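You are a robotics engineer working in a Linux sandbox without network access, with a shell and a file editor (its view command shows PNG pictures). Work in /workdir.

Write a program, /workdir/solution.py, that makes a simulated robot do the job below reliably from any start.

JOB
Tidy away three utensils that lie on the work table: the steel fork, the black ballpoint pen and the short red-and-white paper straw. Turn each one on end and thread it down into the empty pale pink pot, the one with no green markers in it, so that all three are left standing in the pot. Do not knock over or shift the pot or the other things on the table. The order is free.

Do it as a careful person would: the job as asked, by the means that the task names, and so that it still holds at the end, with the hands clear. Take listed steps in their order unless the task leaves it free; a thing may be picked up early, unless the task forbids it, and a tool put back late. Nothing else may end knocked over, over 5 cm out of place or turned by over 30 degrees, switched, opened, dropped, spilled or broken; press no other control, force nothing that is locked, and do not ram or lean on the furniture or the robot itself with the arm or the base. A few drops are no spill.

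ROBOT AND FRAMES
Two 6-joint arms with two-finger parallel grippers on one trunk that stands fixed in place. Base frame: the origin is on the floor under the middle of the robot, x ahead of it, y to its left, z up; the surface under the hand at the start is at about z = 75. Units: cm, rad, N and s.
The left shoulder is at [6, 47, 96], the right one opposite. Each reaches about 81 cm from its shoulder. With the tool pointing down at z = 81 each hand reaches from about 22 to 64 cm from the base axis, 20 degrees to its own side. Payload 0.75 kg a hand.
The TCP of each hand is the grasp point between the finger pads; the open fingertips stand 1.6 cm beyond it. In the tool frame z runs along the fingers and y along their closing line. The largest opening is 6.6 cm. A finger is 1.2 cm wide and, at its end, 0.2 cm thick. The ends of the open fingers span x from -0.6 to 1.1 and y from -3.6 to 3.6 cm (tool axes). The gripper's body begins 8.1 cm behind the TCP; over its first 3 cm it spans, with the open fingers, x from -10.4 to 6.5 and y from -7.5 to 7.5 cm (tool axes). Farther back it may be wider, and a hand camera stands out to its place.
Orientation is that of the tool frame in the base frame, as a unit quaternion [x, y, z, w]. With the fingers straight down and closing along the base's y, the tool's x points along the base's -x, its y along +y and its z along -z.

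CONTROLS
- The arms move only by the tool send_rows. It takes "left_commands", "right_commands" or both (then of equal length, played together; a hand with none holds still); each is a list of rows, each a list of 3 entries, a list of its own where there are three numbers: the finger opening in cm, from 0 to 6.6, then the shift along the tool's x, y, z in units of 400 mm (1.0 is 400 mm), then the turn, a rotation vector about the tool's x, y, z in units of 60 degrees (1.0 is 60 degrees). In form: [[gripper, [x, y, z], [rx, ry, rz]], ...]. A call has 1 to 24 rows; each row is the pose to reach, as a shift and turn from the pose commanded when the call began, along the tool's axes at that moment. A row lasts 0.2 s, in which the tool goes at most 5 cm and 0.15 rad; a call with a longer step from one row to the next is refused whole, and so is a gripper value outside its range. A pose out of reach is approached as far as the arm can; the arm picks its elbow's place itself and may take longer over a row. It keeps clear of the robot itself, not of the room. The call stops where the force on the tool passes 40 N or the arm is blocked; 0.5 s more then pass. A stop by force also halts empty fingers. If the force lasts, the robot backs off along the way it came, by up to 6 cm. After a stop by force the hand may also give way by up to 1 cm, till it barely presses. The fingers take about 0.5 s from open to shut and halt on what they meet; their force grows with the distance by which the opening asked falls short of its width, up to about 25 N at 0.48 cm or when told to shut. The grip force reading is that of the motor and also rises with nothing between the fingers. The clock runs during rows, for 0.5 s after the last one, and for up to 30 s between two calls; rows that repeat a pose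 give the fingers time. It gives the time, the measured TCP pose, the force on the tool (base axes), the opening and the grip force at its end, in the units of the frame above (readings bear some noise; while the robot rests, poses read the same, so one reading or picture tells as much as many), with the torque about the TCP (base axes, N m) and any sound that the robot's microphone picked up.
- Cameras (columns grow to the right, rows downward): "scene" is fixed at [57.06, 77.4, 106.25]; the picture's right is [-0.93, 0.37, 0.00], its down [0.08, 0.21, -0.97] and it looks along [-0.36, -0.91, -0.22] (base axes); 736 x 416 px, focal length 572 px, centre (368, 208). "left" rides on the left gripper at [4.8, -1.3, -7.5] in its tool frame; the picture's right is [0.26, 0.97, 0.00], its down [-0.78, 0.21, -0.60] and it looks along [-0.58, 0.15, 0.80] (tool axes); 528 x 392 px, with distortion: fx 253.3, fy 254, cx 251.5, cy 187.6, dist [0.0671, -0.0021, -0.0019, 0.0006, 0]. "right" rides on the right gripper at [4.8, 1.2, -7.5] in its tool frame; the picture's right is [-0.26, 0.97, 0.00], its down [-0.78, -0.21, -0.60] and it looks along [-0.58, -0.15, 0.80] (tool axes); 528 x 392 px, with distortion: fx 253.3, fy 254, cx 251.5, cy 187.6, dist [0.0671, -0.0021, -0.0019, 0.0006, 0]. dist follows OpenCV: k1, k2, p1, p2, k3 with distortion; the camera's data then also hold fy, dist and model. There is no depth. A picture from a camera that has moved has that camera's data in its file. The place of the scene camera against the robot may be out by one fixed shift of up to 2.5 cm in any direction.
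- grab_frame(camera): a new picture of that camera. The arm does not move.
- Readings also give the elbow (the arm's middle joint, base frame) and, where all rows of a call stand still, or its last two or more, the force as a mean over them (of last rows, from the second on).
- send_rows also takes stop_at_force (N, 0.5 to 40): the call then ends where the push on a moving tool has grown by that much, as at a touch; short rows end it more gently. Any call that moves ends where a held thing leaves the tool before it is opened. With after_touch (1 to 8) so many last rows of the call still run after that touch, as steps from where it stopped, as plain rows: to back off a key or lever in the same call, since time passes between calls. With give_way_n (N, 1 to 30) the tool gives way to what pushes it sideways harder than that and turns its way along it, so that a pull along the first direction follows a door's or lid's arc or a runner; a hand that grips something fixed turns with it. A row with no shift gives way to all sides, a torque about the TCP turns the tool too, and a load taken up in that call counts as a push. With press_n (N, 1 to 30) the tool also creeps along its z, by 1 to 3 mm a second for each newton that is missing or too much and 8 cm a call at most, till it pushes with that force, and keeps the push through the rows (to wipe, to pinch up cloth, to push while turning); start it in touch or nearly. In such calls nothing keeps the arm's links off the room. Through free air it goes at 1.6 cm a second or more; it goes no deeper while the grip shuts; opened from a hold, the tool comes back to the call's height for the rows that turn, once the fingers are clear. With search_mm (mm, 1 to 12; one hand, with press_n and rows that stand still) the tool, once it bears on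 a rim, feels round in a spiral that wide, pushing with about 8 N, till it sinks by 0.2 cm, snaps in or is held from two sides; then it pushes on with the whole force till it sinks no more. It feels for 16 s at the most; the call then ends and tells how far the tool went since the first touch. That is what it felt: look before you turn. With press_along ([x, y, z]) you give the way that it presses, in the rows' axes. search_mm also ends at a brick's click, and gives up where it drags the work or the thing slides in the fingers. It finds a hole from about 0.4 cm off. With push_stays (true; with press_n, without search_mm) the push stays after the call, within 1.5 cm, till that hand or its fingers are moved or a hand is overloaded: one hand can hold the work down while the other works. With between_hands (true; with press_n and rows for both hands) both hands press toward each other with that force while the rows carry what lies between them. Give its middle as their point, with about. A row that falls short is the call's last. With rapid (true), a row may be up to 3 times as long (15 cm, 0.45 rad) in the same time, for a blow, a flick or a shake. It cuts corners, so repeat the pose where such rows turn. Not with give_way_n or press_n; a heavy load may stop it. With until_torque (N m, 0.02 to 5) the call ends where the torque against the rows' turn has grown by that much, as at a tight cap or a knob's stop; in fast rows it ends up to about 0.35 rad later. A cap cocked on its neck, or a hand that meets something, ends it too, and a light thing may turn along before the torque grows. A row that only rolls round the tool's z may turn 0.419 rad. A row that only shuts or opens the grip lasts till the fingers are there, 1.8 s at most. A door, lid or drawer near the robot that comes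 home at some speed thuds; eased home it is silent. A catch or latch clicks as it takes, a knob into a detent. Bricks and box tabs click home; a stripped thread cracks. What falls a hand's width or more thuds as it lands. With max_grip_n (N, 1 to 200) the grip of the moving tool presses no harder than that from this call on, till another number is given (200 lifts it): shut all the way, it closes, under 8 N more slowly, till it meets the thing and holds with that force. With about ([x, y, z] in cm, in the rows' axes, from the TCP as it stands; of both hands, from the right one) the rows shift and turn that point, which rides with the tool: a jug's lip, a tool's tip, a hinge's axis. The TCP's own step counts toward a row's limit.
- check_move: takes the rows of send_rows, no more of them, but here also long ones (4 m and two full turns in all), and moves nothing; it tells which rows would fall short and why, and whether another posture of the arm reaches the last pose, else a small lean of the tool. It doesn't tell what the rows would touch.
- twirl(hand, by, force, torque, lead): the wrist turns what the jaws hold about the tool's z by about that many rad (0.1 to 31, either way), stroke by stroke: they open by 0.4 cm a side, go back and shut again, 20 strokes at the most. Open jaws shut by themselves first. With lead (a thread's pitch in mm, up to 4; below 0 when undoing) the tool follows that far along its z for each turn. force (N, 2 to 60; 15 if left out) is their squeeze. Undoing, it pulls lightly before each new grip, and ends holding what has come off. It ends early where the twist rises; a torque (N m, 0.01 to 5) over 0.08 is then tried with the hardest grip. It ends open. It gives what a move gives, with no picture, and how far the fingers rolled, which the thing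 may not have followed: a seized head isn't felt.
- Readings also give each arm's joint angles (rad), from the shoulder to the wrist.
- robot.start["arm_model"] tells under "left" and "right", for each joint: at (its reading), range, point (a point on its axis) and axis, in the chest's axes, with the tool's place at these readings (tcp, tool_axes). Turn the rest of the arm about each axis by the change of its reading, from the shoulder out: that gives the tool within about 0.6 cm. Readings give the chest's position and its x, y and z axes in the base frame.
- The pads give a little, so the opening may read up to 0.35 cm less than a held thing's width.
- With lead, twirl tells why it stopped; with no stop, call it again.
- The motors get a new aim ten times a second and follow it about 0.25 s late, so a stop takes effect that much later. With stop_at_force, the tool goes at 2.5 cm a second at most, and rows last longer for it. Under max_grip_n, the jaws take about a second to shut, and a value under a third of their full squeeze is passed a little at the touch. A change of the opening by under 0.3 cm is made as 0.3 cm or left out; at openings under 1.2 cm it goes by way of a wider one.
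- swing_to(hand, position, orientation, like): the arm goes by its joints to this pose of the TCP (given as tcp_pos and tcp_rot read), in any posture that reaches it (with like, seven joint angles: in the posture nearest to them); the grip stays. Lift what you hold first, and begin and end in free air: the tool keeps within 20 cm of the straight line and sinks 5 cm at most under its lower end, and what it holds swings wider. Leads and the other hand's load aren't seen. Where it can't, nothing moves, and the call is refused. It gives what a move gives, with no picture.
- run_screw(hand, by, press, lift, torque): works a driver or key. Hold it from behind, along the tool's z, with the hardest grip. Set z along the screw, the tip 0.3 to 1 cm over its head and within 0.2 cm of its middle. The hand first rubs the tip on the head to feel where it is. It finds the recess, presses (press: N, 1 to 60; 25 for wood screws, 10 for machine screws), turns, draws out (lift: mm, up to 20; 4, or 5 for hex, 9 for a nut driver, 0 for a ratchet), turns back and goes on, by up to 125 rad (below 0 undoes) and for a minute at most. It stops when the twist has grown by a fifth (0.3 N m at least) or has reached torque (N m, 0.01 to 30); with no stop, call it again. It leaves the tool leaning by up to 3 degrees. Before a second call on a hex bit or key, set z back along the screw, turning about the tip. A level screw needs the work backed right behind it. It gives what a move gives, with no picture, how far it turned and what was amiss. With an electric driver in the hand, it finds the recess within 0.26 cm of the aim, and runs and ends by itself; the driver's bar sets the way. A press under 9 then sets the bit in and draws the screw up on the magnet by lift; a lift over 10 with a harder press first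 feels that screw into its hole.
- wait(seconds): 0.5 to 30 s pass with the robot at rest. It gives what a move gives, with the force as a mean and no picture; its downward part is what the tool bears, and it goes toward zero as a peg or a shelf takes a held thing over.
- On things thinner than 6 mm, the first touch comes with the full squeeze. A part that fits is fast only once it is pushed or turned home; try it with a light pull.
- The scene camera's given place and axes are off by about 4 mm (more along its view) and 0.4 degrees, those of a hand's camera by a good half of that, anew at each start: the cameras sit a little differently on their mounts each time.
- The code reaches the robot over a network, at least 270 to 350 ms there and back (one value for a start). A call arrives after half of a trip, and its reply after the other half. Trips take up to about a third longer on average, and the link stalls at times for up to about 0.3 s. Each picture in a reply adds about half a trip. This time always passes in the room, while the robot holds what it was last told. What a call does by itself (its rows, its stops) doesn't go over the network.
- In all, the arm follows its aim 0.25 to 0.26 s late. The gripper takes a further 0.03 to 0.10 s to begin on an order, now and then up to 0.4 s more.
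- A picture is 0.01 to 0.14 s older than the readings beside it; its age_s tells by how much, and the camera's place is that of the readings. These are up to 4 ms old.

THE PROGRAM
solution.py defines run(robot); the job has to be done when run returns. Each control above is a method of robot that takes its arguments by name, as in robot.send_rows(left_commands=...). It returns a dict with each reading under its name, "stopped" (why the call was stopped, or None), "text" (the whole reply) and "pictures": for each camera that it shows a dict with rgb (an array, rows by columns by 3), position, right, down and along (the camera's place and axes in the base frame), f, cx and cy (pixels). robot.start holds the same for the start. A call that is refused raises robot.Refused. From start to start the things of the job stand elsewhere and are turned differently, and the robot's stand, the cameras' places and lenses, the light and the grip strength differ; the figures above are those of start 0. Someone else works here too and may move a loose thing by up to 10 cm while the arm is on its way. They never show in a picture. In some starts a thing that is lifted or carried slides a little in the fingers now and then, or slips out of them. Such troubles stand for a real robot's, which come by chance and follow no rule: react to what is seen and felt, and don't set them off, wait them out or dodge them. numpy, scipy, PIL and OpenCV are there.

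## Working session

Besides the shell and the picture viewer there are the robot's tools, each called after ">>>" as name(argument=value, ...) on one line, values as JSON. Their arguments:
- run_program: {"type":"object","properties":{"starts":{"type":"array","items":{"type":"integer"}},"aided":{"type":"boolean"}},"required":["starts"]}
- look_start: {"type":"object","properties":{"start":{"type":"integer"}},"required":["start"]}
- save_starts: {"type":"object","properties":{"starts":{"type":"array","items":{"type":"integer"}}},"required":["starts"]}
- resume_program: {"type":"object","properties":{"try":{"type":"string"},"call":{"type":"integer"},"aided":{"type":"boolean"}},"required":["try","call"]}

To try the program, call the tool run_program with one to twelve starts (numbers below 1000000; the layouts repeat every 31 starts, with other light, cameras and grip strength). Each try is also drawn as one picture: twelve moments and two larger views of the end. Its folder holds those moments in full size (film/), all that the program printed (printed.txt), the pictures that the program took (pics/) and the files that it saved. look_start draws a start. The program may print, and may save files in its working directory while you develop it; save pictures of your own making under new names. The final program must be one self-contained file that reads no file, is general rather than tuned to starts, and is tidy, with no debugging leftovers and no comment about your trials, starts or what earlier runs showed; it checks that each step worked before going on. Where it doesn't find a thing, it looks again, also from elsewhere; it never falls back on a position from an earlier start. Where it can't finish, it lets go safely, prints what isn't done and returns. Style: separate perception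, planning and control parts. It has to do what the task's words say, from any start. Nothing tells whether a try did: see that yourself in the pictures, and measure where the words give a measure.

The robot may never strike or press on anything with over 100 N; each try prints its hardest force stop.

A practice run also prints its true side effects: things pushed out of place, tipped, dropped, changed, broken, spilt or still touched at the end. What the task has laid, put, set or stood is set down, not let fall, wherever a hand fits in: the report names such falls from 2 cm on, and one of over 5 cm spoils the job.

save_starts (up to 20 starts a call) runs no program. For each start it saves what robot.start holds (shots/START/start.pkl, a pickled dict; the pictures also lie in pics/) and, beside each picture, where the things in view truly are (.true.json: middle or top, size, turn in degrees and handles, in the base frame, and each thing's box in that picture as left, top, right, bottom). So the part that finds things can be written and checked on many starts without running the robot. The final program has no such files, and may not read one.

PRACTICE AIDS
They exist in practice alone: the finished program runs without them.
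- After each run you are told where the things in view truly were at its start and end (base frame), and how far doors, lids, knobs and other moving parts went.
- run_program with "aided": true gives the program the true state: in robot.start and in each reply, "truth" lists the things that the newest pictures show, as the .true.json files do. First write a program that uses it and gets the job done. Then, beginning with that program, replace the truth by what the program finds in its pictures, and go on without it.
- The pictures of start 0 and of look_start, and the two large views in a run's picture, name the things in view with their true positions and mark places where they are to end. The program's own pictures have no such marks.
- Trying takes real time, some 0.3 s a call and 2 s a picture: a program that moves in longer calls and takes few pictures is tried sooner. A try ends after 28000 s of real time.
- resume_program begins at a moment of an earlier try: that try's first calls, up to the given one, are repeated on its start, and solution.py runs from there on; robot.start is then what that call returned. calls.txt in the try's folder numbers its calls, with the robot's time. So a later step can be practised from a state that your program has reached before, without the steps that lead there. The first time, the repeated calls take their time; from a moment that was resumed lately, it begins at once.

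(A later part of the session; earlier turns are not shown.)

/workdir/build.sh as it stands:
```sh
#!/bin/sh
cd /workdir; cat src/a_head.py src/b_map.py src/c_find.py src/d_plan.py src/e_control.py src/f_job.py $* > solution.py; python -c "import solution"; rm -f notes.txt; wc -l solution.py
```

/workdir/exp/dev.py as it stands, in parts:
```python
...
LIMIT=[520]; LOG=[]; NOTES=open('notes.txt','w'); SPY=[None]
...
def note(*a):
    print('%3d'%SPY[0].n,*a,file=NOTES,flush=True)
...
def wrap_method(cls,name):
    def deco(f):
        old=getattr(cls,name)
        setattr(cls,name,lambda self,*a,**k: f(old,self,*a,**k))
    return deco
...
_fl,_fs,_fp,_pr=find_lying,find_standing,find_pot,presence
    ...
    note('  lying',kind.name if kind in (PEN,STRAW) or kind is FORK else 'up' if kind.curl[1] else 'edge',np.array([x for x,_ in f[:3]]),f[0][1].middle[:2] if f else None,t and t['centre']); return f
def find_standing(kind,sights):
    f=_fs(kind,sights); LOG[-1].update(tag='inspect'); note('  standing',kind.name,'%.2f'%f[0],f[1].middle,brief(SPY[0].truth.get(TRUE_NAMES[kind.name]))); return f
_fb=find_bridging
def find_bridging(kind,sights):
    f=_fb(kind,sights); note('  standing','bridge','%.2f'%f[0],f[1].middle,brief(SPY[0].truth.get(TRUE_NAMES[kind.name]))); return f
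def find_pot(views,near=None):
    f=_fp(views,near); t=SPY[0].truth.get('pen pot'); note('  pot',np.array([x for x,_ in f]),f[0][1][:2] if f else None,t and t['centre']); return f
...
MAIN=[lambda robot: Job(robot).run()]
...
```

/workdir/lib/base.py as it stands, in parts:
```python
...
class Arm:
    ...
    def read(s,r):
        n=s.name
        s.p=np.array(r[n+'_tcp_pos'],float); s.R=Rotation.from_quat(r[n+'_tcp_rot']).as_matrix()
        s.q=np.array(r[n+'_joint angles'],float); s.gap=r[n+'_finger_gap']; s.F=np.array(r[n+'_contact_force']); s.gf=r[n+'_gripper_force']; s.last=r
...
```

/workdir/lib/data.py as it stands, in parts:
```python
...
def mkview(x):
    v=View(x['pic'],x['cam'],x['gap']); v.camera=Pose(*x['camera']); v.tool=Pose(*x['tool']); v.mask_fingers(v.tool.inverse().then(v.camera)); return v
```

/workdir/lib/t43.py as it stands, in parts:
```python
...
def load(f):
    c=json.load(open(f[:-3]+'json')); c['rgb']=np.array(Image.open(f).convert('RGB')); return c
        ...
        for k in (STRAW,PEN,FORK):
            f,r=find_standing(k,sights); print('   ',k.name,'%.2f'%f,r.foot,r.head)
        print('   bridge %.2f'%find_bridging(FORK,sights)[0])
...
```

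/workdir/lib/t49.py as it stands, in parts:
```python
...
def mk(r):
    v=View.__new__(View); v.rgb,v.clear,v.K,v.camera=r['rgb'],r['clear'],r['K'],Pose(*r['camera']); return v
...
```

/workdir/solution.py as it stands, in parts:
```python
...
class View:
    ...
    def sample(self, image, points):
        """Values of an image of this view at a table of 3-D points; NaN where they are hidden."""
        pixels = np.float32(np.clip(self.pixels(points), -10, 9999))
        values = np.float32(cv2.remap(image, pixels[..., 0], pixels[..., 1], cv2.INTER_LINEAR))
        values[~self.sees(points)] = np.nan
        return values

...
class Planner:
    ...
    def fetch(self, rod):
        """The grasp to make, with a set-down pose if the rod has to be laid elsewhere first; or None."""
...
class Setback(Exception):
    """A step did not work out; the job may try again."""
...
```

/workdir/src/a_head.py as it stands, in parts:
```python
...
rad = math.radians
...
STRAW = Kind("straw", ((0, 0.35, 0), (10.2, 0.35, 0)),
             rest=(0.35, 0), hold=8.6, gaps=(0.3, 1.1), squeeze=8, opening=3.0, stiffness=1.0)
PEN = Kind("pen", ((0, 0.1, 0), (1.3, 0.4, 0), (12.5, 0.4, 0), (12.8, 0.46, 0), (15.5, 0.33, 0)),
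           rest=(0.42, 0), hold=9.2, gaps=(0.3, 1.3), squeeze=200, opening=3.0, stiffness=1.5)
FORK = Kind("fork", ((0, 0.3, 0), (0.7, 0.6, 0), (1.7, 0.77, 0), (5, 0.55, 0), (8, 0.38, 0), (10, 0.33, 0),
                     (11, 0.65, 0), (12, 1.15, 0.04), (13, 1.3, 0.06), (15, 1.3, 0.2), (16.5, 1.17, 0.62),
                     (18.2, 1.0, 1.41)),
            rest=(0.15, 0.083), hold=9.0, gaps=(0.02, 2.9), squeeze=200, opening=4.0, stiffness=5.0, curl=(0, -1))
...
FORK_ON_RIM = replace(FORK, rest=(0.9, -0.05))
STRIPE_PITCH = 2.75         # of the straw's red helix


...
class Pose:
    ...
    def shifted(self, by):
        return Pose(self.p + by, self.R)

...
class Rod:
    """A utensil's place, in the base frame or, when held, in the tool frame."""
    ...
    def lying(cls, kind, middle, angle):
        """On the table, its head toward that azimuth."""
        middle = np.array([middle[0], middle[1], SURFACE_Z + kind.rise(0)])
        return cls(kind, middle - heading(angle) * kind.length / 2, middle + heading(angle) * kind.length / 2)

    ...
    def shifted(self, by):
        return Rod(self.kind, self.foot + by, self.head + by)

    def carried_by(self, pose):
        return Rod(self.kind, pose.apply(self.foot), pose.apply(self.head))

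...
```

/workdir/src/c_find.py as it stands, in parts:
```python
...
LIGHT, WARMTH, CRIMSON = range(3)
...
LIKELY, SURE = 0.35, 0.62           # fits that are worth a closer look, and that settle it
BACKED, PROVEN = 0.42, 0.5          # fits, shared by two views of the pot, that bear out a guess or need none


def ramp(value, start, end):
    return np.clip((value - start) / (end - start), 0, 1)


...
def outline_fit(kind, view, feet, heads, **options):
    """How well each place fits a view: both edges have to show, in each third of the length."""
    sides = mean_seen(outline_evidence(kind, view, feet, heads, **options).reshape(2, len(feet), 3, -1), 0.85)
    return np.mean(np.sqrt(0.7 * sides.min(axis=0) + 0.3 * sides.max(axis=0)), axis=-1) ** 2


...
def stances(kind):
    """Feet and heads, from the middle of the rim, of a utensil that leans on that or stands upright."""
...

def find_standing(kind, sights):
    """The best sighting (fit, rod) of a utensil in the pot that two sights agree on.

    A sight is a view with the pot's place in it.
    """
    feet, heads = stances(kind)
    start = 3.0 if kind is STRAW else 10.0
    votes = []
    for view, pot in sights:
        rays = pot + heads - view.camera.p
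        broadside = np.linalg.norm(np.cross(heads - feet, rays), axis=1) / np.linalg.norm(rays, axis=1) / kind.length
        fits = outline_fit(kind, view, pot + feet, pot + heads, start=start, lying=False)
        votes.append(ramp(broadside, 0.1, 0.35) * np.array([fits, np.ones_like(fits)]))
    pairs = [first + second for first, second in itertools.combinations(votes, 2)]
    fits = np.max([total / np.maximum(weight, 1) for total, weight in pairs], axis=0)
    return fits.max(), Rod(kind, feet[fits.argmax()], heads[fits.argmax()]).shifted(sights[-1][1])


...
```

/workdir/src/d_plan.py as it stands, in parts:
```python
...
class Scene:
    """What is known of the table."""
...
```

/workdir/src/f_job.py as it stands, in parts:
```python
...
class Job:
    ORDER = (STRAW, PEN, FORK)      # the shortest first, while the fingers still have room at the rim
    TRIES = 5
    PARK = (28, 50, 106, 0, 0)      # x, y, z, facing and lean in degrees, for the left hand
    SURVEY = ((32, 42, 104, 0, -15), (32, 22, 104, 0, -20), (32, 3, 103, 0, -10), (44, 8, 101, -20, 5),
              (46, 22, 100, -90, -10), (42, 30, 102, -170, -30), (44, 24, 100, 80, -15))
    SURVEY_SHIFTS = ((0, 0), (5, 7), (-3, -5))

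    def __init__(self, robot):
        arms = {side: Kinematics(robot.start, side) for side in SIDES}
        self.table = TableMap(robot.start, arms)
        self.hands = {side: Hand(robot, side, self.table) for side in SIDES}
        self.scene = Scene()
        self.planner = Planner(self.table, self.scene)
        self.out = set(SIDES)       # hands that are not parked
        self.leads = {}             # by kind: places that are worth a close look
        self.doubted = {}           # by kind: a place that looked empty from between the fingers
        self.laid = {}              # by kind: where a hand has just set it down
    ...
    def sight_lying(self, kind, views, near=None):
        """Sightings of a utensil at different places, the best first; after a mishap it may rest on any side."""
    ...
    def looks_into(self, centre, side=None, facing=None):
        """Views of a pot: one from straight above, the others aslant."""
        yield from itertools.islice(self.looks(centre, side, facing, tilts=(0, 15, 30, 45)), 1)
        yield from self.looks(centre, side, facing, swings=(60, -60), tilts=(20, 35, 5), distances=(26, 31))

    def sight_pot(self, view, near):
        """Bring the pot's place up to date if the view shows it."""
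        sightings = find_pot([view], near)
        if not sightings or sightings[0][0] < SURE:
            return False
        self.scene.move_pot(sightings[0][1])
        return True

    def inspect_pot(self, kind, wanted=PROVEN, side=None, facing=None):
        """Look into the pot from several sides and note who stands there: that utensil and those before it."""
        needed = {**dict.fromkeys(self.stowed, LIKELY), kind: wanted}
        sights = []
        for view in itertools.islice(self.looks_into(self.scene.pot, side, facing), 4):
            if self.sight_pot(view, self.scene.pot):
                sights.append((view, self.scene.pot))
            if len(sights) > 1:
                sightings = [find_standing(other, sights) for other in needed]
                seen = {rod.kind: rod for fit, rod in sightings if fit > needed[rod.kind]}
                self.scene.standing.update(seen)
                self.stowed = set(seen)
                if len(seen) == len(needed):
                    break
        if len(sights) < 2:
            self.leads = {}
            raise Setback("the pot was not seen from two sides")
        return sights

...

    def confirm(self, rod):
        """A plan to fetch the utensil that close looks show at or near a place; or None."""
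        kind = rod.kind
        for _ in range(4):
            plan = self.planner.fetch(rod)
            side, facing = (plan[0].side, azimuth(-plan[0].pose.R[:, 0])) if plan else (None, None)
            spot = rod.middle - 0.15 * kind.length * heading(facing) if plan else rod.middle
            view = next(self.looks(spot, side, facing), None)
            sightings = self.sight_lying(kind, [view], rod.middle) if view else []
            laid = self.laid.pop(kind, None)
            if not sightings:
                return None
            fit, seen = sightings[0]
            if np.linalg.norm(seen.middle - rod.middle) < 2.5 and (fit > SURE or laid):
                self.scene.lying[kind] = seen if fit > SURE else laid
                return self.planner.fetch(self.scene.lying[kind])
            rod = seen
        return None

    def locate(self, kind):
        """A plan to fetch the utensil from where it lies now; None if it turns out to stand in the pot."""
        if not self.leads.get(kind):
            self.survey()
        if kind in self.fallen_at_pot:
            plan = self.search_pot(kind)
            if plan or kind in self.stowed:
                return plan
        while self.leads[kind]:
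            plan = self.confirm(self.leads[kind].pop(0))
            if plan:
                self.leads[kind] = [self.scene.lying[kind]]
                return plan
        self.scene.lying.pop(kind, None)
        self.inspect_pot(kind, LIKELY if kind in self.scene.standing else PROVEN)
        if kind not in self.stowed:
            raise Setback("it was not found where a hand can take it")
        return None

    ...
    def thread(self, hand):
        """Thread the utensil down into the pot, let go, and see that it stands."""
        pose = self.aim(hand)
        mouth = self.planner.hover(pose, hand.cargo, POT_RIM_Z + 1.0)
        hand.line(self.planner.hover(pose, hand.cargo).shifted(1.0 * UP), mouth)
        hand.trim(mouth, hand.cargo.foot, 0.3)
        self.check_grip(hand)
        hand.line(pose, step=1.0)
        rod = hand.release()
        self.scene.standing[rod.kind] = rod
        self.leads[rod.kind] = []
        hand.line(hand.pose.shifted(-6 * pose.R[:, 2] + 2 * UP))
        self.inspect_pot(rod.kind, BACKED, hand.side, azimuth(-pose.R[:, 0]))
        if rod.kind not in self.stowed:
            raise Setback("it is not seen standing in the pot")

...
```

View /workdir/v/pos.png

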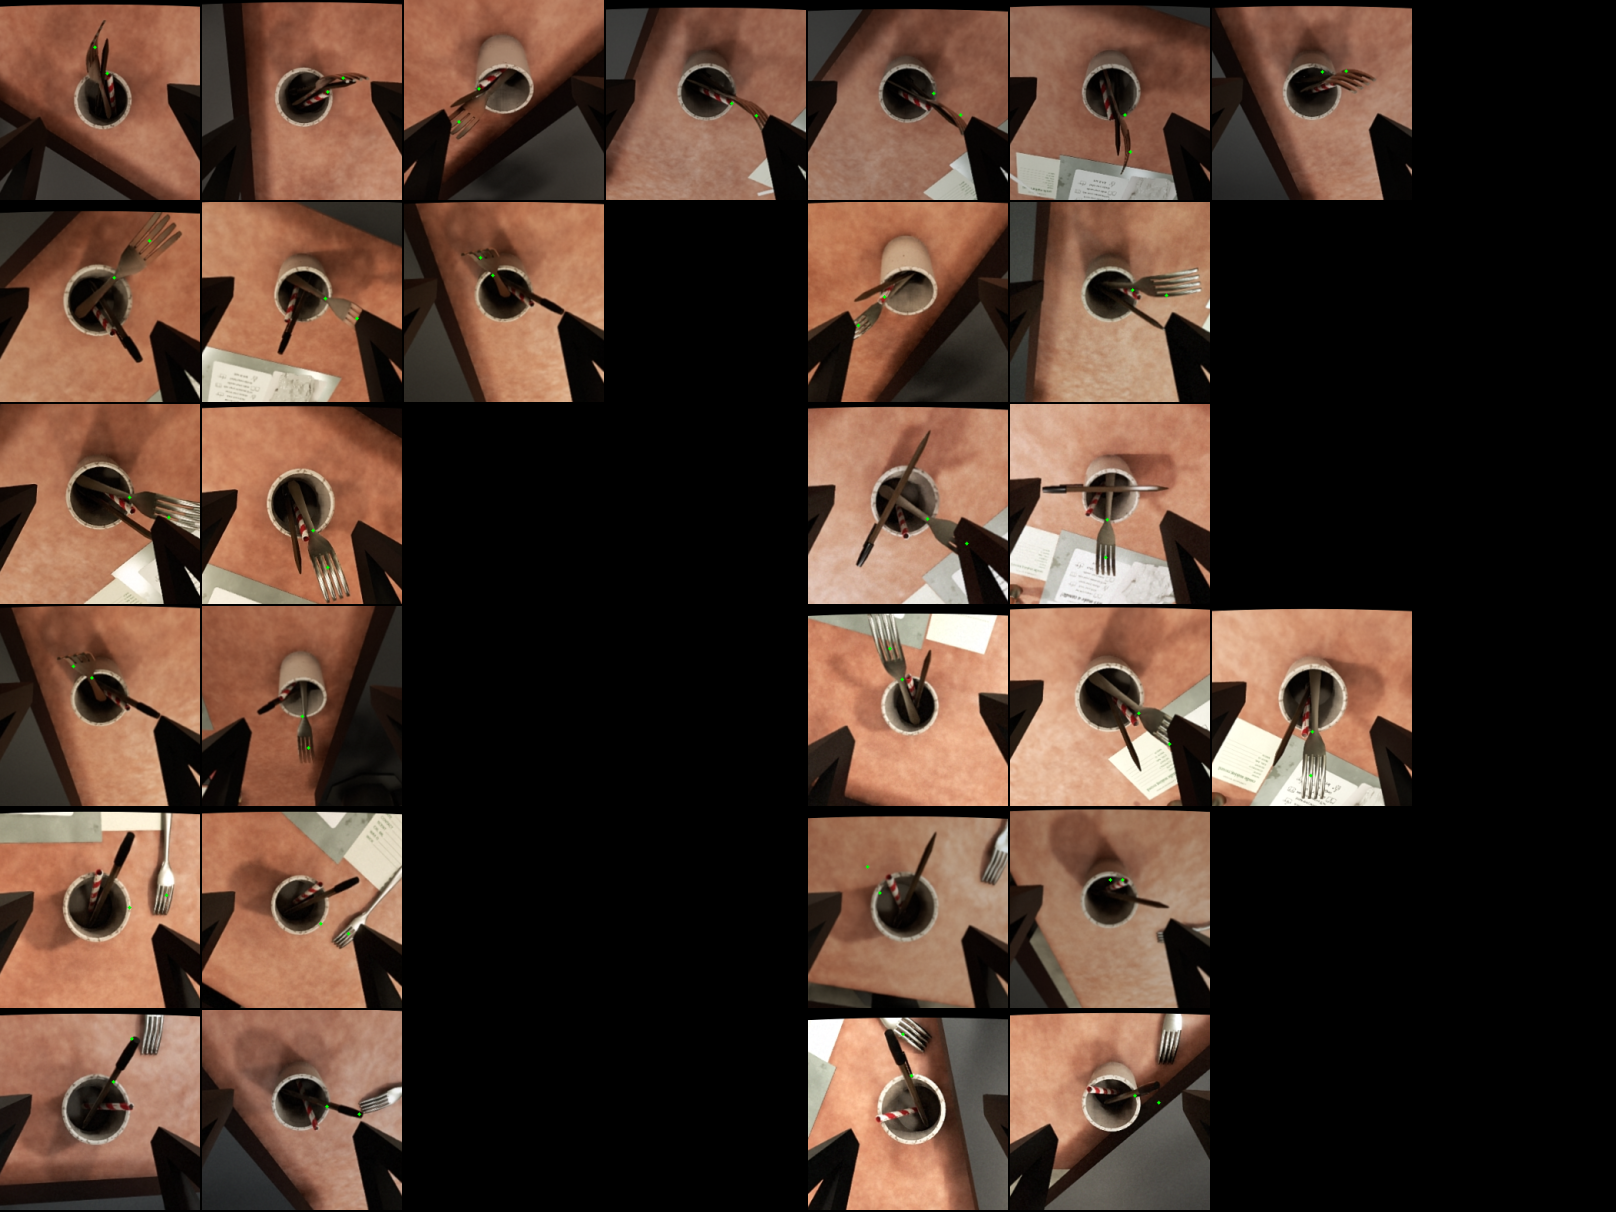

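```bash
cd /workdir && python - <<'E'
import re
p='src/c_find.py'; s=open(p).read()
s=s.replace('''BACKED, PROVEN = 0.42, 0.5          # fits, shared by two views of the pot, that bear out a guess or need none
''','''BACKED = 0.42                       # and one that bears out a guess
''')
old=s[s.index('def find_standing(kind, sights):'):s.index('def find_bridging')]
new='''def tine_fit(view, feet, heads):
    """How clearly each place of the fork shows four tines, all lighter or all darker than the gaps."""
    axis = (heads - feet)[:, None] / FORK.length
    offsets = 0.07 * np.arange(-22, 23)[:, None]
    contrasts = []
    for at in TINE_STATIONS:
        centres = feet[:, None] + at * axis
        across = np.cross(axis, centres - view.camera.p)
        across /= np.linalg.norm(across, axis=-1, keepdims=True)
        profile = view.sample(view.tones, centres + offsets * across)[..., [LIGHT, WARMTH]]
        combs = []
        for stride in (3, 4, 5):        # half their pitch, which shrinks when they are seen aslant
            steps = profile[:, stride:] - profile[:, :-stride]
            edges = np.array([(-1) ** k * steps[:, k * stride:len(offsets) - (6 - k) * stride] for k in range(6)])
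            combs.append(np.nan_to_num(np.maximum(edges.min(axis=0), -edges.max(axis=0))).max(axis=(1, 2)))
        contrasts.append(np.max(combs, axis=0))
    return ramp(np.array(contrasts), 0.02, 0.12).mean(axis=0)


def find_standing(kind, sights, quorum):
    """The best sighting (fit, rod) of a utensil in the pot that so many sights agree on.

    A sight is a view with the pot's place in it.
    """
    feet, heads = stances(kind)
    start = 3.0 if kind is STRAW else 10.0
    votes = []
    for view, pot in sights:
        rays = pot + heads - view.camera.p
        broadside = np.linalg.norm(np.cross(heads - feet, rays), axis=1) / np.linalg.norm(rays, axis=1) / kind.length
        fits = outline_fit(kind, view, pot + feet, pot + heads, start=start, lying=False)
        if kind is FORK:                # the pot's own outline may pass for its grey head
            fits = 0.4 * fits + 0.6 * tine_fit(view, pot + feet, pot + heads)
        votes.append(ramp(broadside, 0.1, 0.35) * np.array([fits, np.ones_like(fits)]))
    tallies = map(sum, itertools.combinations(votes, quorum))
    fits = np.max([total / np.maximum(weight, quorum - 1) for total, weight in tallies], axis=0)
    return fits.max(), Rod(kind, feet[fits.argmax()], heads[fits.argmax()]).shifted(sights[-1][1])


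'''
s=s.replace(old,new); open(p,'w').write(s)

p='src/a_head.py'; s=open(p).read()
s=s.replace('''STRIPE_PITCH = 2.75         # of the straw's red helix
''','''TINE_STATIONS = (14.6, 15.4, 16.2)      # distances from the fork's foot at which its tines are apart
STRIPE_PITCH = 2.75                     # of the straw's red helix
''')
open(p,'w').write(s)

p='src/f_job.py'; s=open(p).read()
s=s.replace('''    SURVEY_SHIFTS = ((0, 0), (5, 7), (-3, -5))
''','''    SURVEY_SHIFTS = ((0, 0), (5, 7), (-3, -5))
    # What shows that a utensil stands in the pot: the least fit, and how many views have to share it.
    STILL_THERE, JUST_PUT, UNLOOKED_FOR = (LIKELY, 2), (BACKED, 2), (SURE, 3)
''')
old=s[s.index('    def inspect_pot('):s.index('    def confirm(')]
new='''    def inspect_pot(self, kind, proof, side=None, facing=None):
        """Look into the pot from several sides and note who stands there: that utensil and those before it."""
        proofs = {**dict.fromkeys(self.stowed, self.STILL_THERE), kind: proof}
        sights = []
        for view in itertools.islice(self.looks_into(self.scene.pot, side, facing), 4):
            if not self.sight_pot(view, self.scene.pot):
                continue
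            sights.append((view, self.scene.pot))
            if len(sights) > 1:
                sightings = [(*find_standing(other, sights, quorum), least)
                             for other, (least, quorum) in proofs.items() if len(sights) >= quorum]
                seen = {rod.kind: rod for fit, rod, least in sightings if fit > least}
                self.scene.standing.update(seen)
                self.stowed = set(seen)
                if len(seen) == len(proofs):
                    break
        if len(sights) < 2:
            self.leads = {}
            raise Setback("the pot was not seen from two sides")
        return sights

    def search_pot(self, kind):
        """Look for a utensil that fell at the pot: in it, beside it and across its rim.

        Gives a plan to fetch it if it lies across the rim.
        """
        sights = self.inspect_pot(kind, self.UNLOOKED_FOR)
        beside = [rod for fit, rod in self.sight_lying(kind, [view for view, _ in sights], self.scene.pot)
                  if fit > SURE]
        fit, across = find_bridging(kind, sights)
        if beside or fit > BACKED:
            self.stowed.discard(kind)
            self.scene.standing.pop(kind, None)
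        if fit <= BACKED:
            self.fallen_at_pot.discard(kind)
            self.leads[kind][:0] = beside
            return None
        self.scene.lying[kind] = across
        plan = self.planner.fetch(across)
        if plan is None:
            raise Setback("it lies across the pot's rim, where no hand can take it")
        return plan

'''
s=s.replace(old,new)
s=s.replace("self.inspect_pot(kind, LIKELY if kind in self.scene.standing else PROVEN)","self.inspect_pot(kind, self.STILL_THERE if kind in self.scene.standing else self.UNLOOKED_FOR)")
s=s.replace("self.inspect_pot(rod.kind, BACKED, hand.side","self.inspect_pot(rod.kind, self.JUST_PUT, hand.side")
open(p,'w').write(s)

p='exp/dev.py'; s=open(p).read()
s=s.replace("def find_standing(kind,sights):\n    f=_fs(kind,sights);","def find_standing(kind,sights,quorum):\n    f=_fs(kind,sights,quorum);")
open(p,'w').write(s)
E
grep -n PROVEN src/*.py; ./build.sh; awk 'length>120' solution.py
cat > lib/t52.py <<'E'
__name__='x'; exec(open('/workdir/lib/t49.py').read())
def br(g):
    t=g['truth']['fork']; return bool(t) and not g['inside']['fork'] and t['centre'][2]>79
S=lambda g:[(mk(r),r['pot']) for r in g['rows']]
part=int(sys.argv[1])
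if part==0:
    P2=[];P3=[];B=[]
    for g in G:
        if g['inside']['fork'] or br(g):
            s=S(g); f=find_standing(FORK,s,2)[0]; f3=find_standing(FORK,s,3)[0] if len(s)>2 else None
            if br(g): B.append((round(f,2),f3 and round(f3,2))); continue
            P2.append(f)
            if f3: P3.append(f3)
    print('pos q2',np.sort(P2)[:10],np.median(P2),len(P2)); print('pos q3',np.sort(P3)); print('bridging',B)
else:
    N=[g for g in G if not g['inside']['fork'] and not br(g)]; N3=[]; N2=[]
    for a,b in list(zip(N,N[1:]+N[:1])):
        s=S(a)
        if len(s)<4 and a['run']==b['run']: s=(s+S(b))[:4]
        if len(s)>2: N3.append(find_standing(FORK,s,3)[0]); 
    print('neg q3',np.sort(N3)[-10:],len(N3))
E
(OMP_NUM_THREADS=1 python lib/t52.py 0 & OMP_NUM_THREADS=1 python lib/t52.py 1; wait)
sed -i 's/find_standing(k,sights)/find_standing(k,sights,min(3,len(sights)))/' lib/t43.py; python lib/t43.py | head -18
```

```text
1824 solution.py
pos q2 [0.36 0.37 0.47 0.49 0.49 0.5  0.58 0.67 0.69 0.69] 0.8288454613936584 90
pos q3 [0.27 0.31 0.37 0.55 0.56 0.63 0.65 0.75 0.76 0.78 0.81 0.81 0.81 0.84 0.84 0.85 0.85 0.85 0.87]
bridging [(np.float64(0.69), np.float64(0.37)), (np.float64(0.69), np.float64(0.41)), (np.float64(0.7), np.float64(0.41)), (np.float64(0.7), np.float64(0.4)), (np.float64(0.67), np.float64(0.47)), (np.float64(0.71), np.float64(0.48)), (np.float64(0.74), np.float64(0.49)), (np.float64(0.72), np.float64(0.49)), (np.float64(0.7), np.float64(0.52)), (np.float64(0.76), np.float64(0.48)), (np.float64(0.7), np.float64(0.52)), (np.float64(0.69), np.float64(0.47)), (np.float64(0.77), np.float64(0.53)), (np.float64(0.78), None), (np.float64(0.82), None), (np.float64(0.72), np.float64(0.48)), (np.float64(0.68), np.float64(0.47)), (np.float64(0.73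), np.float64(0.52)), (np.float64(0.72), np.float64(0.49)), (np.float64(0.74), np.float64(0.49)), (np.float64(0.73), np.float64(0.49)), (np.float64(0.74), np.float64(0.49))]
neg q3 [0.28 0.28 0.29 0.29 0.35 0.35 0.35 0.37 0.43 0.44] 108
176_right (np.float64(0.9213930368423462), array([37.22, -4.1 , 83.8 ]))
178_right (np.float64(0.9241980314254761), array([37.23, -4.12, 83.8 ]))
    straw 1.12 [36.73 -4.12 75.7 ] [40.41 -2.93 85.14]
    pen 0.86 [36.73 -2.12 75.7 ] [36.34 -9.97 89.06]
    fork 0.24 [38.23 -3.62 75.7 ] [ 38.27 -10.24  92.65]
   bridge 0.03
180_right (np.float64(0.9457293748855591), array([37.28, -4.1 , 83.8 ]))
    straw 1.11 [36.78 -4.1  75.7 ] [40.46 -2.91 85.14]
    pen 0.86 [37.28 -1.6  75.7 ] [ 36.1  -10.01  88.67]
    fork 0.17 [36.78 -1.6  75.7 ] [ 40.14 -11.05  90.89]
   bridge 0.04
184_left (np.float64(0.900357723236084), array([37.3 , -4.11, 83.8 ]))
    straw 1.12 [37.3  -4.11 75.7 ] [40.46 -2.9  85.32]
    pen 0.95 [37.8  -2.11 75.7 ] [36.01 -9.95 88.95]
    fork 0.36 [37.3  -2.61 75.7 ] [31.86 -3.05 93.06]
   bridge 0.03
176_right [(np.float64(0.87), array([ 45.62, -14.99])), (np.float64(0.54), array([ 46.18, -12.6 ])), (np.float64(0.39), array([ 45.94, -18.15]))]
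178_right []
```

```bash
cd /workdir && cat > lib/t53.py <<'E'
import sys
sys.path.insert(0,'/workdir/lib'); from data import *
for f in ('d_plan','e_control','f_job'): exec(open(f'/workdir/src/{f}.py').read())
runs=[r[:-8] for r in sorted(glob.glob('/workdir/runs/02[678]_*/log.pkl'))][int(sys.argv[1])::2]
for run in runs:
    log=[e for e in pickle.load(open(run+'/log.pkl','rb')) if 'camera' in e]
    i=len(log)-1
    while log[i].get('tag')=='inspect': i-=1
    if 'fork' not in log[-1]['truth']: continue
    V=[mkview(e) for e in log[i:][-4:]]; c=np.array(log[-1]['truth']['pen pot']['centre'],float)
    sights=[(v,find_pot([v],c)[0][1]) for v in V]
    J=Job.__new__(Job); J.scene=Scene(pot=sights[-1][1]); J.first_views=[mkview(e) for e in log[:14]]; J.laid={}
    J.scene.standing={k:find_standing(k,sights,2)[1] for k in (STRAW,PEN,FORK)}
    t=log[13]['truth']['fork']; J.origins={FORK:Rod.lying(FORK,t['centre'],rad(t['yaw'])+math.pi)}
    print(run[-12:],len(V),[(round(float(f),2),r.kind.curl,np.round((r.middle-c)[:2]).tolist()) for f,r in J.sight_lying(FORK,V,J.scene.pot)[:2]],flush=True)
E
(OMP_NUM_THREADS=1 python lib/t53.py 0 > /tmp/a.txt & OMP_NUM_THREADS=1 python lib/t53.py 1 > /tmp/b.txt; wait); cat /tmp/a.txt /tmp/b.txt; cat exp/drops.py
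```

```text
026_start107 2 [(0.57, (0, -1), [7.0, 6.0]), (0.56, (0, -1), [13.0, 12.0])]
026_start109 2 [(0.53, (0, 1), [12.0, 14.0]), (0.52, (0, 1), [10.0, 8.0])]
026_start111 2 [(0.46, (0, -1), [1.0, 5.0]), (0.43, (0, 1), [5.0, 15.0])]
026_start113 2 [(0.4, (0, 1), [-1.0, -4.0])]
026_start127 4 [(0.4, (0, -1), [4.0, -3.0])]
027_start114 3 [(0.38, (-1, 0), [17.0, 8.0])]
027_start116 2 [(0.57, (0, -1), [2.0, 7.0]), (0.52, (0, -1), [5.0, 6.0])]
027_start118 2 [(0.67, (0, -1), [5.0, -2.0])]
027_start120 2 [(0.44, (0, 1), [7.0, 7.0]), (0.43, (0, 1), [3.0, 9.0])]
027_start122 2 [(0.61, (0, -1), [0.0, 5.0]), (0.43, (0, 1), [3.0, 2.0])]
028_start125 2 [(0.45, (0, 1), [4.0, -1.0]), (0.35, (0, -1), [3.0, 1.0])]
028_start128 2 [(0.56, (0, -1), [5.0, 3.0]), (0.54, (1, 0), [6.0, 6.0])]
028_start130 2 [(0.47, (0, 1), [8.0, 3.0]), (0.46, (0, 1), [8.0, -0.0])]
028_start132 3 [(0.57, (-1, 0), [7.0, 0.0]), (0.45, (0, 1), [-3.0, 1.0])]
028_start176 2 [(0.45, (0, -1), [6.0, 7.0]), (0.4, (0, 1), [2.0, 8.0])]
026_start108 2 [(0.46, (0, -1), [4.0, -5.0])]
026_start110 2 [(0.56, (0, -1), [14.0, 5.0]), (0.54, (0, -1), [3.0, 2.0])]
026_start112 2 [(0.58, (0, -1), [2.0, 5.0]), (0.51, (0, 1), [1.0, 8.0])]
026_start123 2 [(0.58, (0, -1), [8.0, 0.0]), (0.55, (0, -1), [4.0, 1.0])]
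026_start134 2 [(0.65, (0, -1), [7.0, 0.0]), (0.6, (0, 1), [1.0, 2.0])]
027_start115 2 [(0.44, (0, 1), [8.0, 3.0]), (0.41, (0, 1), [11.0, 7.0])]
027_start117 2 [(0.67, (0, 1), [4.0, -2.0]), (0.6, (0, -1), [5.0, 2.0])]
027_start119 2 [(0.57, (0, 1), [2.0, -1.0]), (0.52, (0, 1), [4.0, -2.0])]
027_start121 2 [(0.38, (0, -1), [4.0, 5.0]), (0.35, (0, -1), [7.0, 9.0])]
027_start124 2 [(0.65, (1, 0), [5.0, 10.0]), (0.59, (1, 0), [7.0, 13.0])]
028_start126 2 []
028_start129 3 []
028_start131 2 [(0.47, (0, 1), [3.0, -4.0]), (0.42, (0, 1), [6.0, -6.0])]
028_start145 2 [(0.52, (-1, 0), [7.0, -8.0]), (0.45, (0, -1), [3.0, -5.0])]
028_start207 2 [(0.62, (0, -1), [3.0, 5.0]), (0.54, (0, 1), [6.0, 5.0])]

import random
LIMIT[0]=1100
RNG=random.Random(); BUDGET={'straw':1,'pen':1,'fork':2}; FUSE=[None]
@wrap_method(Job,'thread')
def _(old,self,hand):
    name=hand.cargo.kind.name
    FUSE[0]=RNG.randrange(3,38) if BUDGET[name]>0 else None
    try: old(self,hand)
    finally: FUSE[0]=None
@wrap_method(Hand,'_send')
def _(old,self,poses,**k):
    if FUSE[0] is None or not self.cargo: return old(self,poses,**k)
    if len(poses)<FUSE[0]:
        FUSE[0]-=len(poses); return old(self,poses,**k)
    n,FUSE[0]=FUSE[0],None; old(self,poses[:n],**k)
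    BUDGET[self.cargo.kind.name]-=1; note('STOPPED forced drop',self.cargo.carried_by(self.pose).foot)
    keep=self.opening; self.opening=float(self.gap+1.2); old(self,[self.aim]*3); self.opening=keep; self.slipped=True
    raise Setback('forced drop')
def main(robot):
    RNG.seed(int(robot.start['right_tcp_pos'][0]*100)+int(robot.start['left_tcp_pos'][1]*100)); Job(robot).run()
MAIN[0]=main
```

```bash
cd /workdir && python - <<'E'
p='src/f_job.py'; s=open(p).read()
old=s[s.index('    def search_pot('):s.index('    def confirm(')]
new='''    def search_pot(self, kind):
        """Look for a utensil that fell at the pot; gives a plan to fetch it if it lies across the rim."""
        fit, rod = find_bridging(kind, self.inspect_pot(kind, self.UNLOOKED_FOR))
        if fit < BACKED:
            self.fallen_at_pot.discard(kind)
            return None
        self.stowed.discard(kind)
        self.scene.standing.pop(kind, None)
        self.scene.lying[kind] = rod
        plan = self.planner.fetch(rod)
        if plan is None:
            raise Setback("it lies across the pot's rim, where no hand can take it")
        return plan

'''
s=s.replace(old,new); open(p,'w').write(s)
E
diff keep/v5/f_job.py src/f_job.py
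cat > exp/drops2.py <<'E'

import random
LIMIT[0]=700
RNG=random.Random(); BUDGET=[1]; FUSE=[None]
@wrap_method(Job,'thread')
def _(old,self,hand):
    FUSE[0]=(self.scene.pot,RNG.uniform(2,13)) if BUDGET[0] and hand.cargo.kind==FORK else None
    try: old(self,hand)
    finally: FUSE[0]=None
@wrap_method(Hand,'_send')
def _(old,self,poses,**k):
    if FUSE[0] is None or not self.cargo: return old(self,poses,**k)
    pot,reach=FUSE[0]
    near=[n for n,p in enumerate(poses) if np.hypot(*(self.cargo.carried_by(p).middle-pot)[:2])<reach]
    if not near: return old(self,poses,**k)
    FUSE[0]=None; old(self,poses[:near[0]+1],**k)
    BUDGET[0]-=1; note('STOPPED forced drop',self.cargo.carried_by(self.pose).foot-pot)
    keep=self.opening; self.opening=float(self.gap+1.2); old(self,[self.aim]*3); self.opening=keep; self.slipped=True
    raise Setback('forced drop')
def main(robot):
    RNG.seed(int(robot.start['right_tcp_pos'][0]*100)+int(robot.start['left_tcp_pos'][1]*100)); Job(robot).run()
MAIN[0]=main
E
./build.sh exp/dev.py exp/drops2.py
```

```text
16a17,18
>     # What shows that a utensil stands in the pot: the least fit, and how many views have to share it.
>     STILL_THERE, JUST_PUT, UNLOOKED_FOR = (LIKELY, 2), (BACKED, 2), (SURE, 3)
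123c125
<     def inspect_pot(self, kind, wanted=PROVEN, side=None, facing=None):
---
>     def inspect_pot(self, kind, proof, side=None, facing=None):
125c127
<         needed = {**dict.fromkeys(self.stowed, LIKELY), kind: wanted}
---
>         proofs = {**dict.fromkeys(self.stowed, self.STILL_THERE), kind: proof}
128,129c130,132
<             if self.sight_pot(view, self.scene.pot):
<                 sights.append((view, self.scene.pot))
---
>             if not self.sight_pot(view, self.scene.pot):
>                 continue
>             sights.append((view, self.scene.pot))
131,132c134,136
<                 sightings = [find_standing(other, sights) for other in needed]
<                 seen = {rod.kind: rod for fit, rod in sightings if fit > needed[rod.kind]}
---
>                 sightings = [(*find_standing(other, sights, quorum), least)
>                              for other, (least, quorum) in proofs.items() if len(sights) >= quorum]
>                 seen = {rod.kind: rod for fit, rod, least in sightings if fit > least}
135c139
<                 if len(seen) == len(needed):
---
>                 if len(seen) == len(proofs):
144c148
<         fit, rod = find_bridging(kind, self.inspect_pot(kind))
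---
>         fit, rod = find_bridging(kind, self.inspect_pot(kind, self.UNLOOKED_FOR))
189c193
<         self.inspect_pot(kind, LIKELY if kind in self.scene.standing else PROVEN)
---
>         self.inspect_pot(kind, self.STILL_THERE if kind in self.scene.standing else self.UNLOOKED_FOR)
279c283
<         self.inspect_pot(rod.kind, BACKED, hand.side, azimuth(-pose.R[:, 0]))
---
>         self.inspect_pot(rod.kind, self.JUST_PUT, hand.side, azimuth(-pose.R[:, 0]))
1936 solution.py
```

>>> run_program(starts=[30,133,136,139,142,146], aided=true)

```text
start 30: the program ran to its end; ended at 294 s after 137 calls; force stops 0; side effects: none; picture: runs/044_start30/film.png
truly, at the start (base frame, cm): fork middle [33.0, -30.8, 75.8], turned -45.0 degrees; pot top [37.3, -3.3, 75.7], turned -19.0 degrees; ballpoint pen middle [47.6, 8.9, 75.4], turned 178.0 degrees; paper straw middle [57.1, -29.1, 75.6], turned -137.0 degrees; pen pot middle [37.3, -3.3, 79.4], turned -19.0 degrees; record card middle [43.3, -34.2, 75.1], turned -133.0 degrees; jigger middle [50.9, -44.2, 79.3], turned -135.0 degrees; instruction card middle [56.4, -26.3, 75.2], turned -135.0 degrees; scent menu middle [57.3, -26.2, 75.1], turned -136.0 degrees; spray button middle [34.0, -61.4, 85.4], slid to -0.0 (shut 0.0, open 0.4); crumpled tissue middle [55.7, -49.0, 76.3]; wipe sachet middle [47.8, -52.5, 75.1], turned 127.0 degrees; scent strip middle [61.7, -34.7, 75.2], turned 50.0 degrees; spray head middle [34.0, -61.4, 80.1], turned -95.0 degrees; metal sheet middle [60.6, -21.9, 75.0], turned -134.0 degrees; scent strip middle [64.3, -38.5, 75.0], turned 53.0 degrees
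truly, at the end (base frame, cm): fork middle [39.6, -2.1, 82.9], turned -164.0 degrees; pot top [37.3, -3.3, 75.7], turned -19.0 degrees; ballpoint pen middle [37.3, -5.0, 82.3], turned -110.0 degrees; paper straw middle [38.7, -3.9, 80.5], turned 23.0 degrees; spray button middle [34.0, -61.4, 85.4], slid to -0.0 (shut 0.0, open 0.4); spray head middle [34.0, -61.4, 80.1], turned -95.0 degrees; spray bottle middle [34.0, -61.4, 79.0], turned -95.0 degrees; jigger middle [50.9, -44.2, 79.3], turned -135.0 degrees; wipe sachet middle [47.8, -52.5, 75.1], turned 127.0 degrees; scent strip middle [23.6, -73.0, 78.3], turned -165.0 degrees; record card middle [43.3, -34.2, 75.1], turned -133.0 degrees; dish with the black cherry strip middle [28.8, -72.7, 76.5], turned -135.0 degrees; scent strip middle [25.4, -75.2, 77.9], turned -145.0 degrees; scent strip middle [26.2, -76.4, 78.0], turned -142.0 degrees; scent strip middle [29.1, -75.3, 75.5], turned -157.0 degrees; crumpled tissue middle [55.7, -49.0, 76.3]
truly, parts that move: spray button slides from 0 (shut) to 4 (open) mm: -0 at the start, -0 to -0 on the way, -0 at the end
All three stand in the pot.

start 133: the program ran to its end; ended at 1714 s after 567 calls; force stops 0; side effects: none; picture: runs/044_start133/film.png
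truly, at the start (base frame, cm): fork middle [45.1, -8.5, 75.8], turned 0.0 degrees; pot top [28.7, 3.3, 75.7], turned 96.0 degrees; ballpoint pen middle [38.1, 20.0, 75.4], turned -154.0 degrees; paper straw middle [62.3, 12.1, 75.6], turned -46.0 degrees; pen pot middle [28.7, 3.3, 79.4], turned 96.0 degrees; used glove middle [54.1, 24.8, 76.4]; scent menu middle [57.0, 24.7, 75.1], turned -88.0 degrees; record card middle [54.8, -3.6, 75.1], turned -88.0 degrees; metal sheet middle [58.3, 17.4, 75.0], turned -89.0 degrees; scent menu middle [59.0, 12.0, 75.1], turned -91.0 degrees; instruction card middle [58.5, 11.3, 75.2], turned -90.0 degrees; ink pad middle [51.0, 52.5, 75.8], turned -90.0 degrees; mixing glass middle [74.1, 24.6, 83.2], turned -90.0 degrees; jigger middle [67.3, -5.2, 79.3], turned -90.0 degrees; spray button middle [67.5, -29.4, 85.4], slid to -0.0 (shut 0.0, open 0.4); scent strip middle [68.2, 9.1, 75.2], turned 95.0 degrees
truly, at the end (base frame, cm): fork middle [34.0, 11.3, 80.2], turned 50.0 degrees; pot top [28.7, 3.3, 75.7], turned 96.0 degrees; ballpoint pen middle [30.2, 3.9, 82.2], turned 21.0 degrees; paper straw middle [29.7, 2.8, 80.4], turned -170.0 degrees; rubber stamp middle [44.5, 63.5, 78.9], turned -90.0 degrees; ink pad middle [51.0, 52.5, 75.8], turned -90.0 degrees; dial middle [47.0, 72.5, 79.8], turned to 0.0 degrees (shut 0.0, open 355.0); kitchen timer middle [47.0, 72.5, 76.7], turned -90.0 degrees
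truly, parts that move: spray button slides from 0 (shut) to 4 (open) mm: -0 at the start, -0 to -0 on the way, -0 at the end; dial turns from 0 (shut) to 355 (open) degrees: 0 at the start, 0 to 0 on the way, 0 at the end
fork: forced drop
fork: it was not found where a hand can take it
fork: it was not found where a hand can take it
fork: it was not found where a hand can take it
fork: it seems to have been moved
fork: it was not found where a hand can take it
fork: it was not found where a hand can take it
fork: it was not found where a hand can take it
fork: it was not found where a hand can take it
fork: it was not found where a hand can take it
Not seen standing in the pot: fork.

start 136: the program ran to its end; ended at 351 s after 166 calls; force stops 0; side effects: none; picture: runs/044_start136/film.png
truly, at the start (base frame, cm): fork middle [45.1, -13.5, 75.8], turned 0.0 degrees; pot top [32.2, 5.8, 75.7], turned -48.0 degrees; ballpoint pen middle [36.1, 24.3, 75.4], turned 72.0 degrees; paper straw middle [59.5, 6.4, 75.6], turned -35.0 degrees; pen pot middle [32.2, 5.8, 79.4], turned -48.0 degrees; used glove middle [54.1, 19.8, 76.4]; scent menu middle [57.0, 19.7, 75.1], turned -88.0 degrees; record card middle [54.8, -8.6, 75.1], turned -88.0 degrees; metal sheet middle [58.3, 12.4, 75.0], turned -89.0 degrees; ink pad middle [51.0, 47.5, 75.8], turned -90.0 degrees; scent menu middle [59.0, 7.0, 75.1], turned -91.0 degrees; instruction card middle [58.5, 6.3, 75.2], turned -90.0 degrees; mixing glass middle [74.1, 19.6, 83.2], turned -90.0 degrees; jigger middle [67.3, -10.2, 79.3], turned -90.0 degrees; rubber stamp middle [44.5, 58.5, 78.9], turned -90.0 degrees; scent strip middle [68.2, 4.1, 75.2], turned 95.0 degrees
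truly, at the end (base frame, cm): fork middle [31.5, 8.1, 83.0], turned -66.0 degrees; pot top [32.2, 5.8, 75.7], turned -48.0 degrees; ballpoint pen middle [33.1, 4.3, 82.3], turned -33.0 degrees; paper straw middle [32.0, 4.0, 80.5], turned 150.0 degrees; rubber stamp middle [44.5, 58.5, 78.9], turned -90.0 degrees; dial middle [47.0, 67.5, 79.8], turned to 0.0 degrees (shut 0.0, open 355.0); ink pad middle [51.0, 47.5, 75.8], turned -90.0 degrees; kitchen timer middle [47.0, 67.5, 76.7], turned -90.0 degrees; gift card middle [56.0, 59.5, 75.0], turned -86.0 degrees
truly, parts that move: dial turns from 0 (shut) to 355 (open) degrees: 0 at the start, 0 to 0 on the way, 0 at the end; spray button slides from 0 (shut) to 4 (open) mm: -0 at the start, -0 to -0 on the way, -0 at the end
fork: forced drop
All three stand in the pot.

start 139: the program ran to its end; ended at 345 s after 168 calls; force stops 0; side effects: none; picture: runs/044_start139/film.png
truly, at the start (base frame, cm): fork middle [45.1, -3.5, 75.8], turned 0.0 degrees; pot top [34.4, 18.9, 75.7], turned 14.0 degrees; ballpoint pen middle [35.3, 33.9, 75.4], turned -128.0 degrees; paper straw middle [58.9, 17.6, 75.6], turned -137.0 degrees; ink pad middle [51.0, 57.5, 75.8], turned -90.0 degrees; pen pot middle [34.4, 18.9, 79.4], turned 14.0 degrees; used glove middle [54.1, 29.8, 76.4]; scent menu middle [57.0, 29.7, 75.1], turned -88.0 degrees; rubber stamp middle [44.5, 68.5, 78.9], turned -90.0 degrees; metal sheet middle [58.3, 22.4, 75.0], turned -89.0 degrees; record card middle [54.8, 1.4, 75.1], turned -88.0 degrees; gift card middle [56.0, 69.5, 75.0], turned -86.0 degrees; dial middle [47.0, 77.5, 79.8], turned to 0.0 degrees (shut 0.0, open 355.0); scent menu middle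 [59.0, 17.0, 75.1], turned -91.0 degrees; instruction card middle [58.5, 16.3, 75.2], turned -90.0 degrees; kitchen timer middle [47.0, 77.5, 76.7], turned -90.0 degrees
truly, at the end (base frame, cm): fork middle [36.6, 19.8, 83.4], turned 175.0 degrees; pot top [34.4, 18.9, 75.7], turned 14.0 degrees; ballpoint pen middle [36.2, 18.9, 82.5], turned -168.0 degrees; paper straw middle [35.7, 17.4, 80.4], turned 30.0 degrees; rubber stamp middle [44.5, 68.5, 78.9], turned -90.0 degrees; ink pad middle [51.0, 57.5, 75.8], turned -90.0 degrees; pen pot middle [34.4, 18.9, 79.4], turned 14.0 degrees; dial middle [47.0, 77.5, 79.8], turned to 0.0 degrees (shut 0.0, open 355.0); metal sheet middle [57.9, -58.8, 75.1], turned -93.0 degrees; kitchen timer middle [47.0, 77.5, 76.7], turned -90.0 degrees
truly, parts that move: dial turns from 0 (shut) to 355 (open) degrees: 0 at the start, 0 to 0 on the way, 0 at the end; spray button slides from 0 (shut) to 4 (open) mm: -0 at the start, -0 to -0 on the way, -0 at the end
fork: forced drop
All three stand in the pot.

start 142: the program ran to its end; ended at 511 s after 232 calls; force stops 2, the hardest at 40 N; side effects: none; picture: runs/044_start142/film.png
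truly, at the start (base frame, cm): fork middle [45.1, -13.5, 75.8], turned 0.0 degrees; pot top [30.6, 11.5, 75.7], turned 89.0 degrees; ballpoint pen middle [37.6, 16.5, 75.4], turned -89.0 degrees; paper straw middle [59.2, 4.2, 75.6], turned -45.0 degrees; pen pot middle [30.6, 11.5, 79.4], turned 89.0 degrees; used glove middle [54.1, 19.8, 76.4]; scent menu middle [57.0, 19.7, 75.1], turned -88.0 degrees; metal sheet middle [58.3, 12.4, 75.0], turned -89.0 degrees; instruction card middle [58.5, 6.3, 75.2], turned -90.0 degrees; scent menu middle [59.0, 7.0, 75.1], turned -91.0 degrees; record card middle [54.8, -8.6, 75.1], turned -88.0 degrees; ink pad middle [51.0, 47.5, 75.8], turned -90.0 degrees; mixing glass middle [74.1, 19.6, 83.2], turned -90.0 degrees; rubber stamp middle [44.5, 58.5, 78.9], turned -90.0 degrees
truly, at the end (base frame, cm): fork middle [31.1, 13.8, 83.1], turned -111.0 degrees; pot top [30.6, 11.5, 75.7], turned 89.0 degrees; ballpoint pen middle [32.6, 11.4, 82.6], turned 169.0 degrees; paper straw middle [31.9, 12.5, 80.6], turned -151.0 degrees; ink pad middle [51.0, 47.5, 75.8], turned -90.0 degrees
truly, parts that move: dial turns from 0 (shut) to 355 (open) degrees: 0 at the start, 0 to 0 on the way, 0 at the end; spray button slides from 0 (shut) to 4 (open) mm: -0 at the start, -0 to -0 on the way, -0 at the end; desk fan vanes turns from 0 (shut) to 180 (open) degrees: 0 at the start, 0 to 0 on the way, 0 at the end; desk fan speed dial turns from 0 (shut) to 120 (open) degrees: 0 at the start, 0 to 0 on the way, 0 at the end; kitchen scale tare button slides from 0 (shut) to 2 (open) mm: -0 at the start, -0 to -0 on the way, -0 at the end
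fork: the right arm was stopped: stopped in row 3 (right hand): the force on the tool passed its limit at 40 N (the readings are from after the stop); the commanded pose is now the measured one
backing off: the right arm was stopped: stopped in row 4 (right hand): the force on the tool passed its limit at 40 N (the readings are from after the stop); the commanded pose is now the measured one
fork: it was not found where a hand can take it
fork: forced drop
All three stand in the pot.

start 146: the program ran to its end; ended at 288 s after 138 calls; force stops 0; side effects: none; picture: runs/044_start146/film.png
truly, at the start (base frame, cm): fork middle [45.1, -8.5, 75.8], turned 0.0 degrees; pot top [37.4, 11.2, 75.7], turned -112.0 degrees; ballpoint pen middle [27.3, 30.7, 75.4], turned -10.0 degrees; paper straw middle [62.5, 12.1, 75.6], turned 133.0 degrees; pen pot middle [37.4, 11.2, 79.4], turned -112.0 degrees; record card middle [54.8, -3.6, 75.1], turned -88.0 degrees; used glove middle [54.1, 24.8, 76.4]; scent menu middle [57.0, 24.7, 75.1], turned -88.0 degrees; instruction card middle [58.5, 11.3, 75.2], turned -90.0 degrees; metal sheet middle [58.3, 17.4, 75.0], turned -89.0 degrees; scent menu middle [59.0, 12.0, 75.1], turned -91.0 degrees; ink pad middle [51.0, 52.5, 75.8], turned -90.0 degrees; jigger middle [67.3, -5.2, 79.3], turned -90.0 degrees; mixing glass middle [74.1, 24.6, 83.2], turned -90.0 degrees; scent strip middle [68.2, 9.1, 75.2], turned 95.0 degrees; rubber stamp middle [44.5, 63.5, 78.9], turned -90.0 degrees
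truly, at the end (base frame, cm): fork middle [37.7, 13.7, 82.9], turned -101.0 degrees; pot top [37.4, 11.2, 75.7], turned -112.0 degrees; ballpoint pen middle [39.2, 12.2, 82.5], turned -11.0 degrees; paper straw middle [38.5, 11.4, 80.4], turned -8.0 degrees; rubber stamp middle [44.5, 63.5, 78.9], turned -90.0 degrees; ink pad middle [51.0, 52.5, 75.8], turned -90.0 degrees; dial middle [47.0, 72.5, 79.8], turned to 0.0 degrees (shut 0.0, open 355.0); kitchen timer middle [47.0, 72.5, 76.7], turned -90.0 degrees; gift card middle [56.0, 64.5, 75.0], turned -86.0 degrees
truly, parts that move: dial turns from 0 (shut) to 355 (open) degrees: 0 at the start, 0 to 0 on the way, 0 at the end; spray button slides from 0 (shut) to 4 (open) mm: -0 at the start, -0 to -0 on the way, -0 at the end
fork: forced drop
All three stand in the pot.
```

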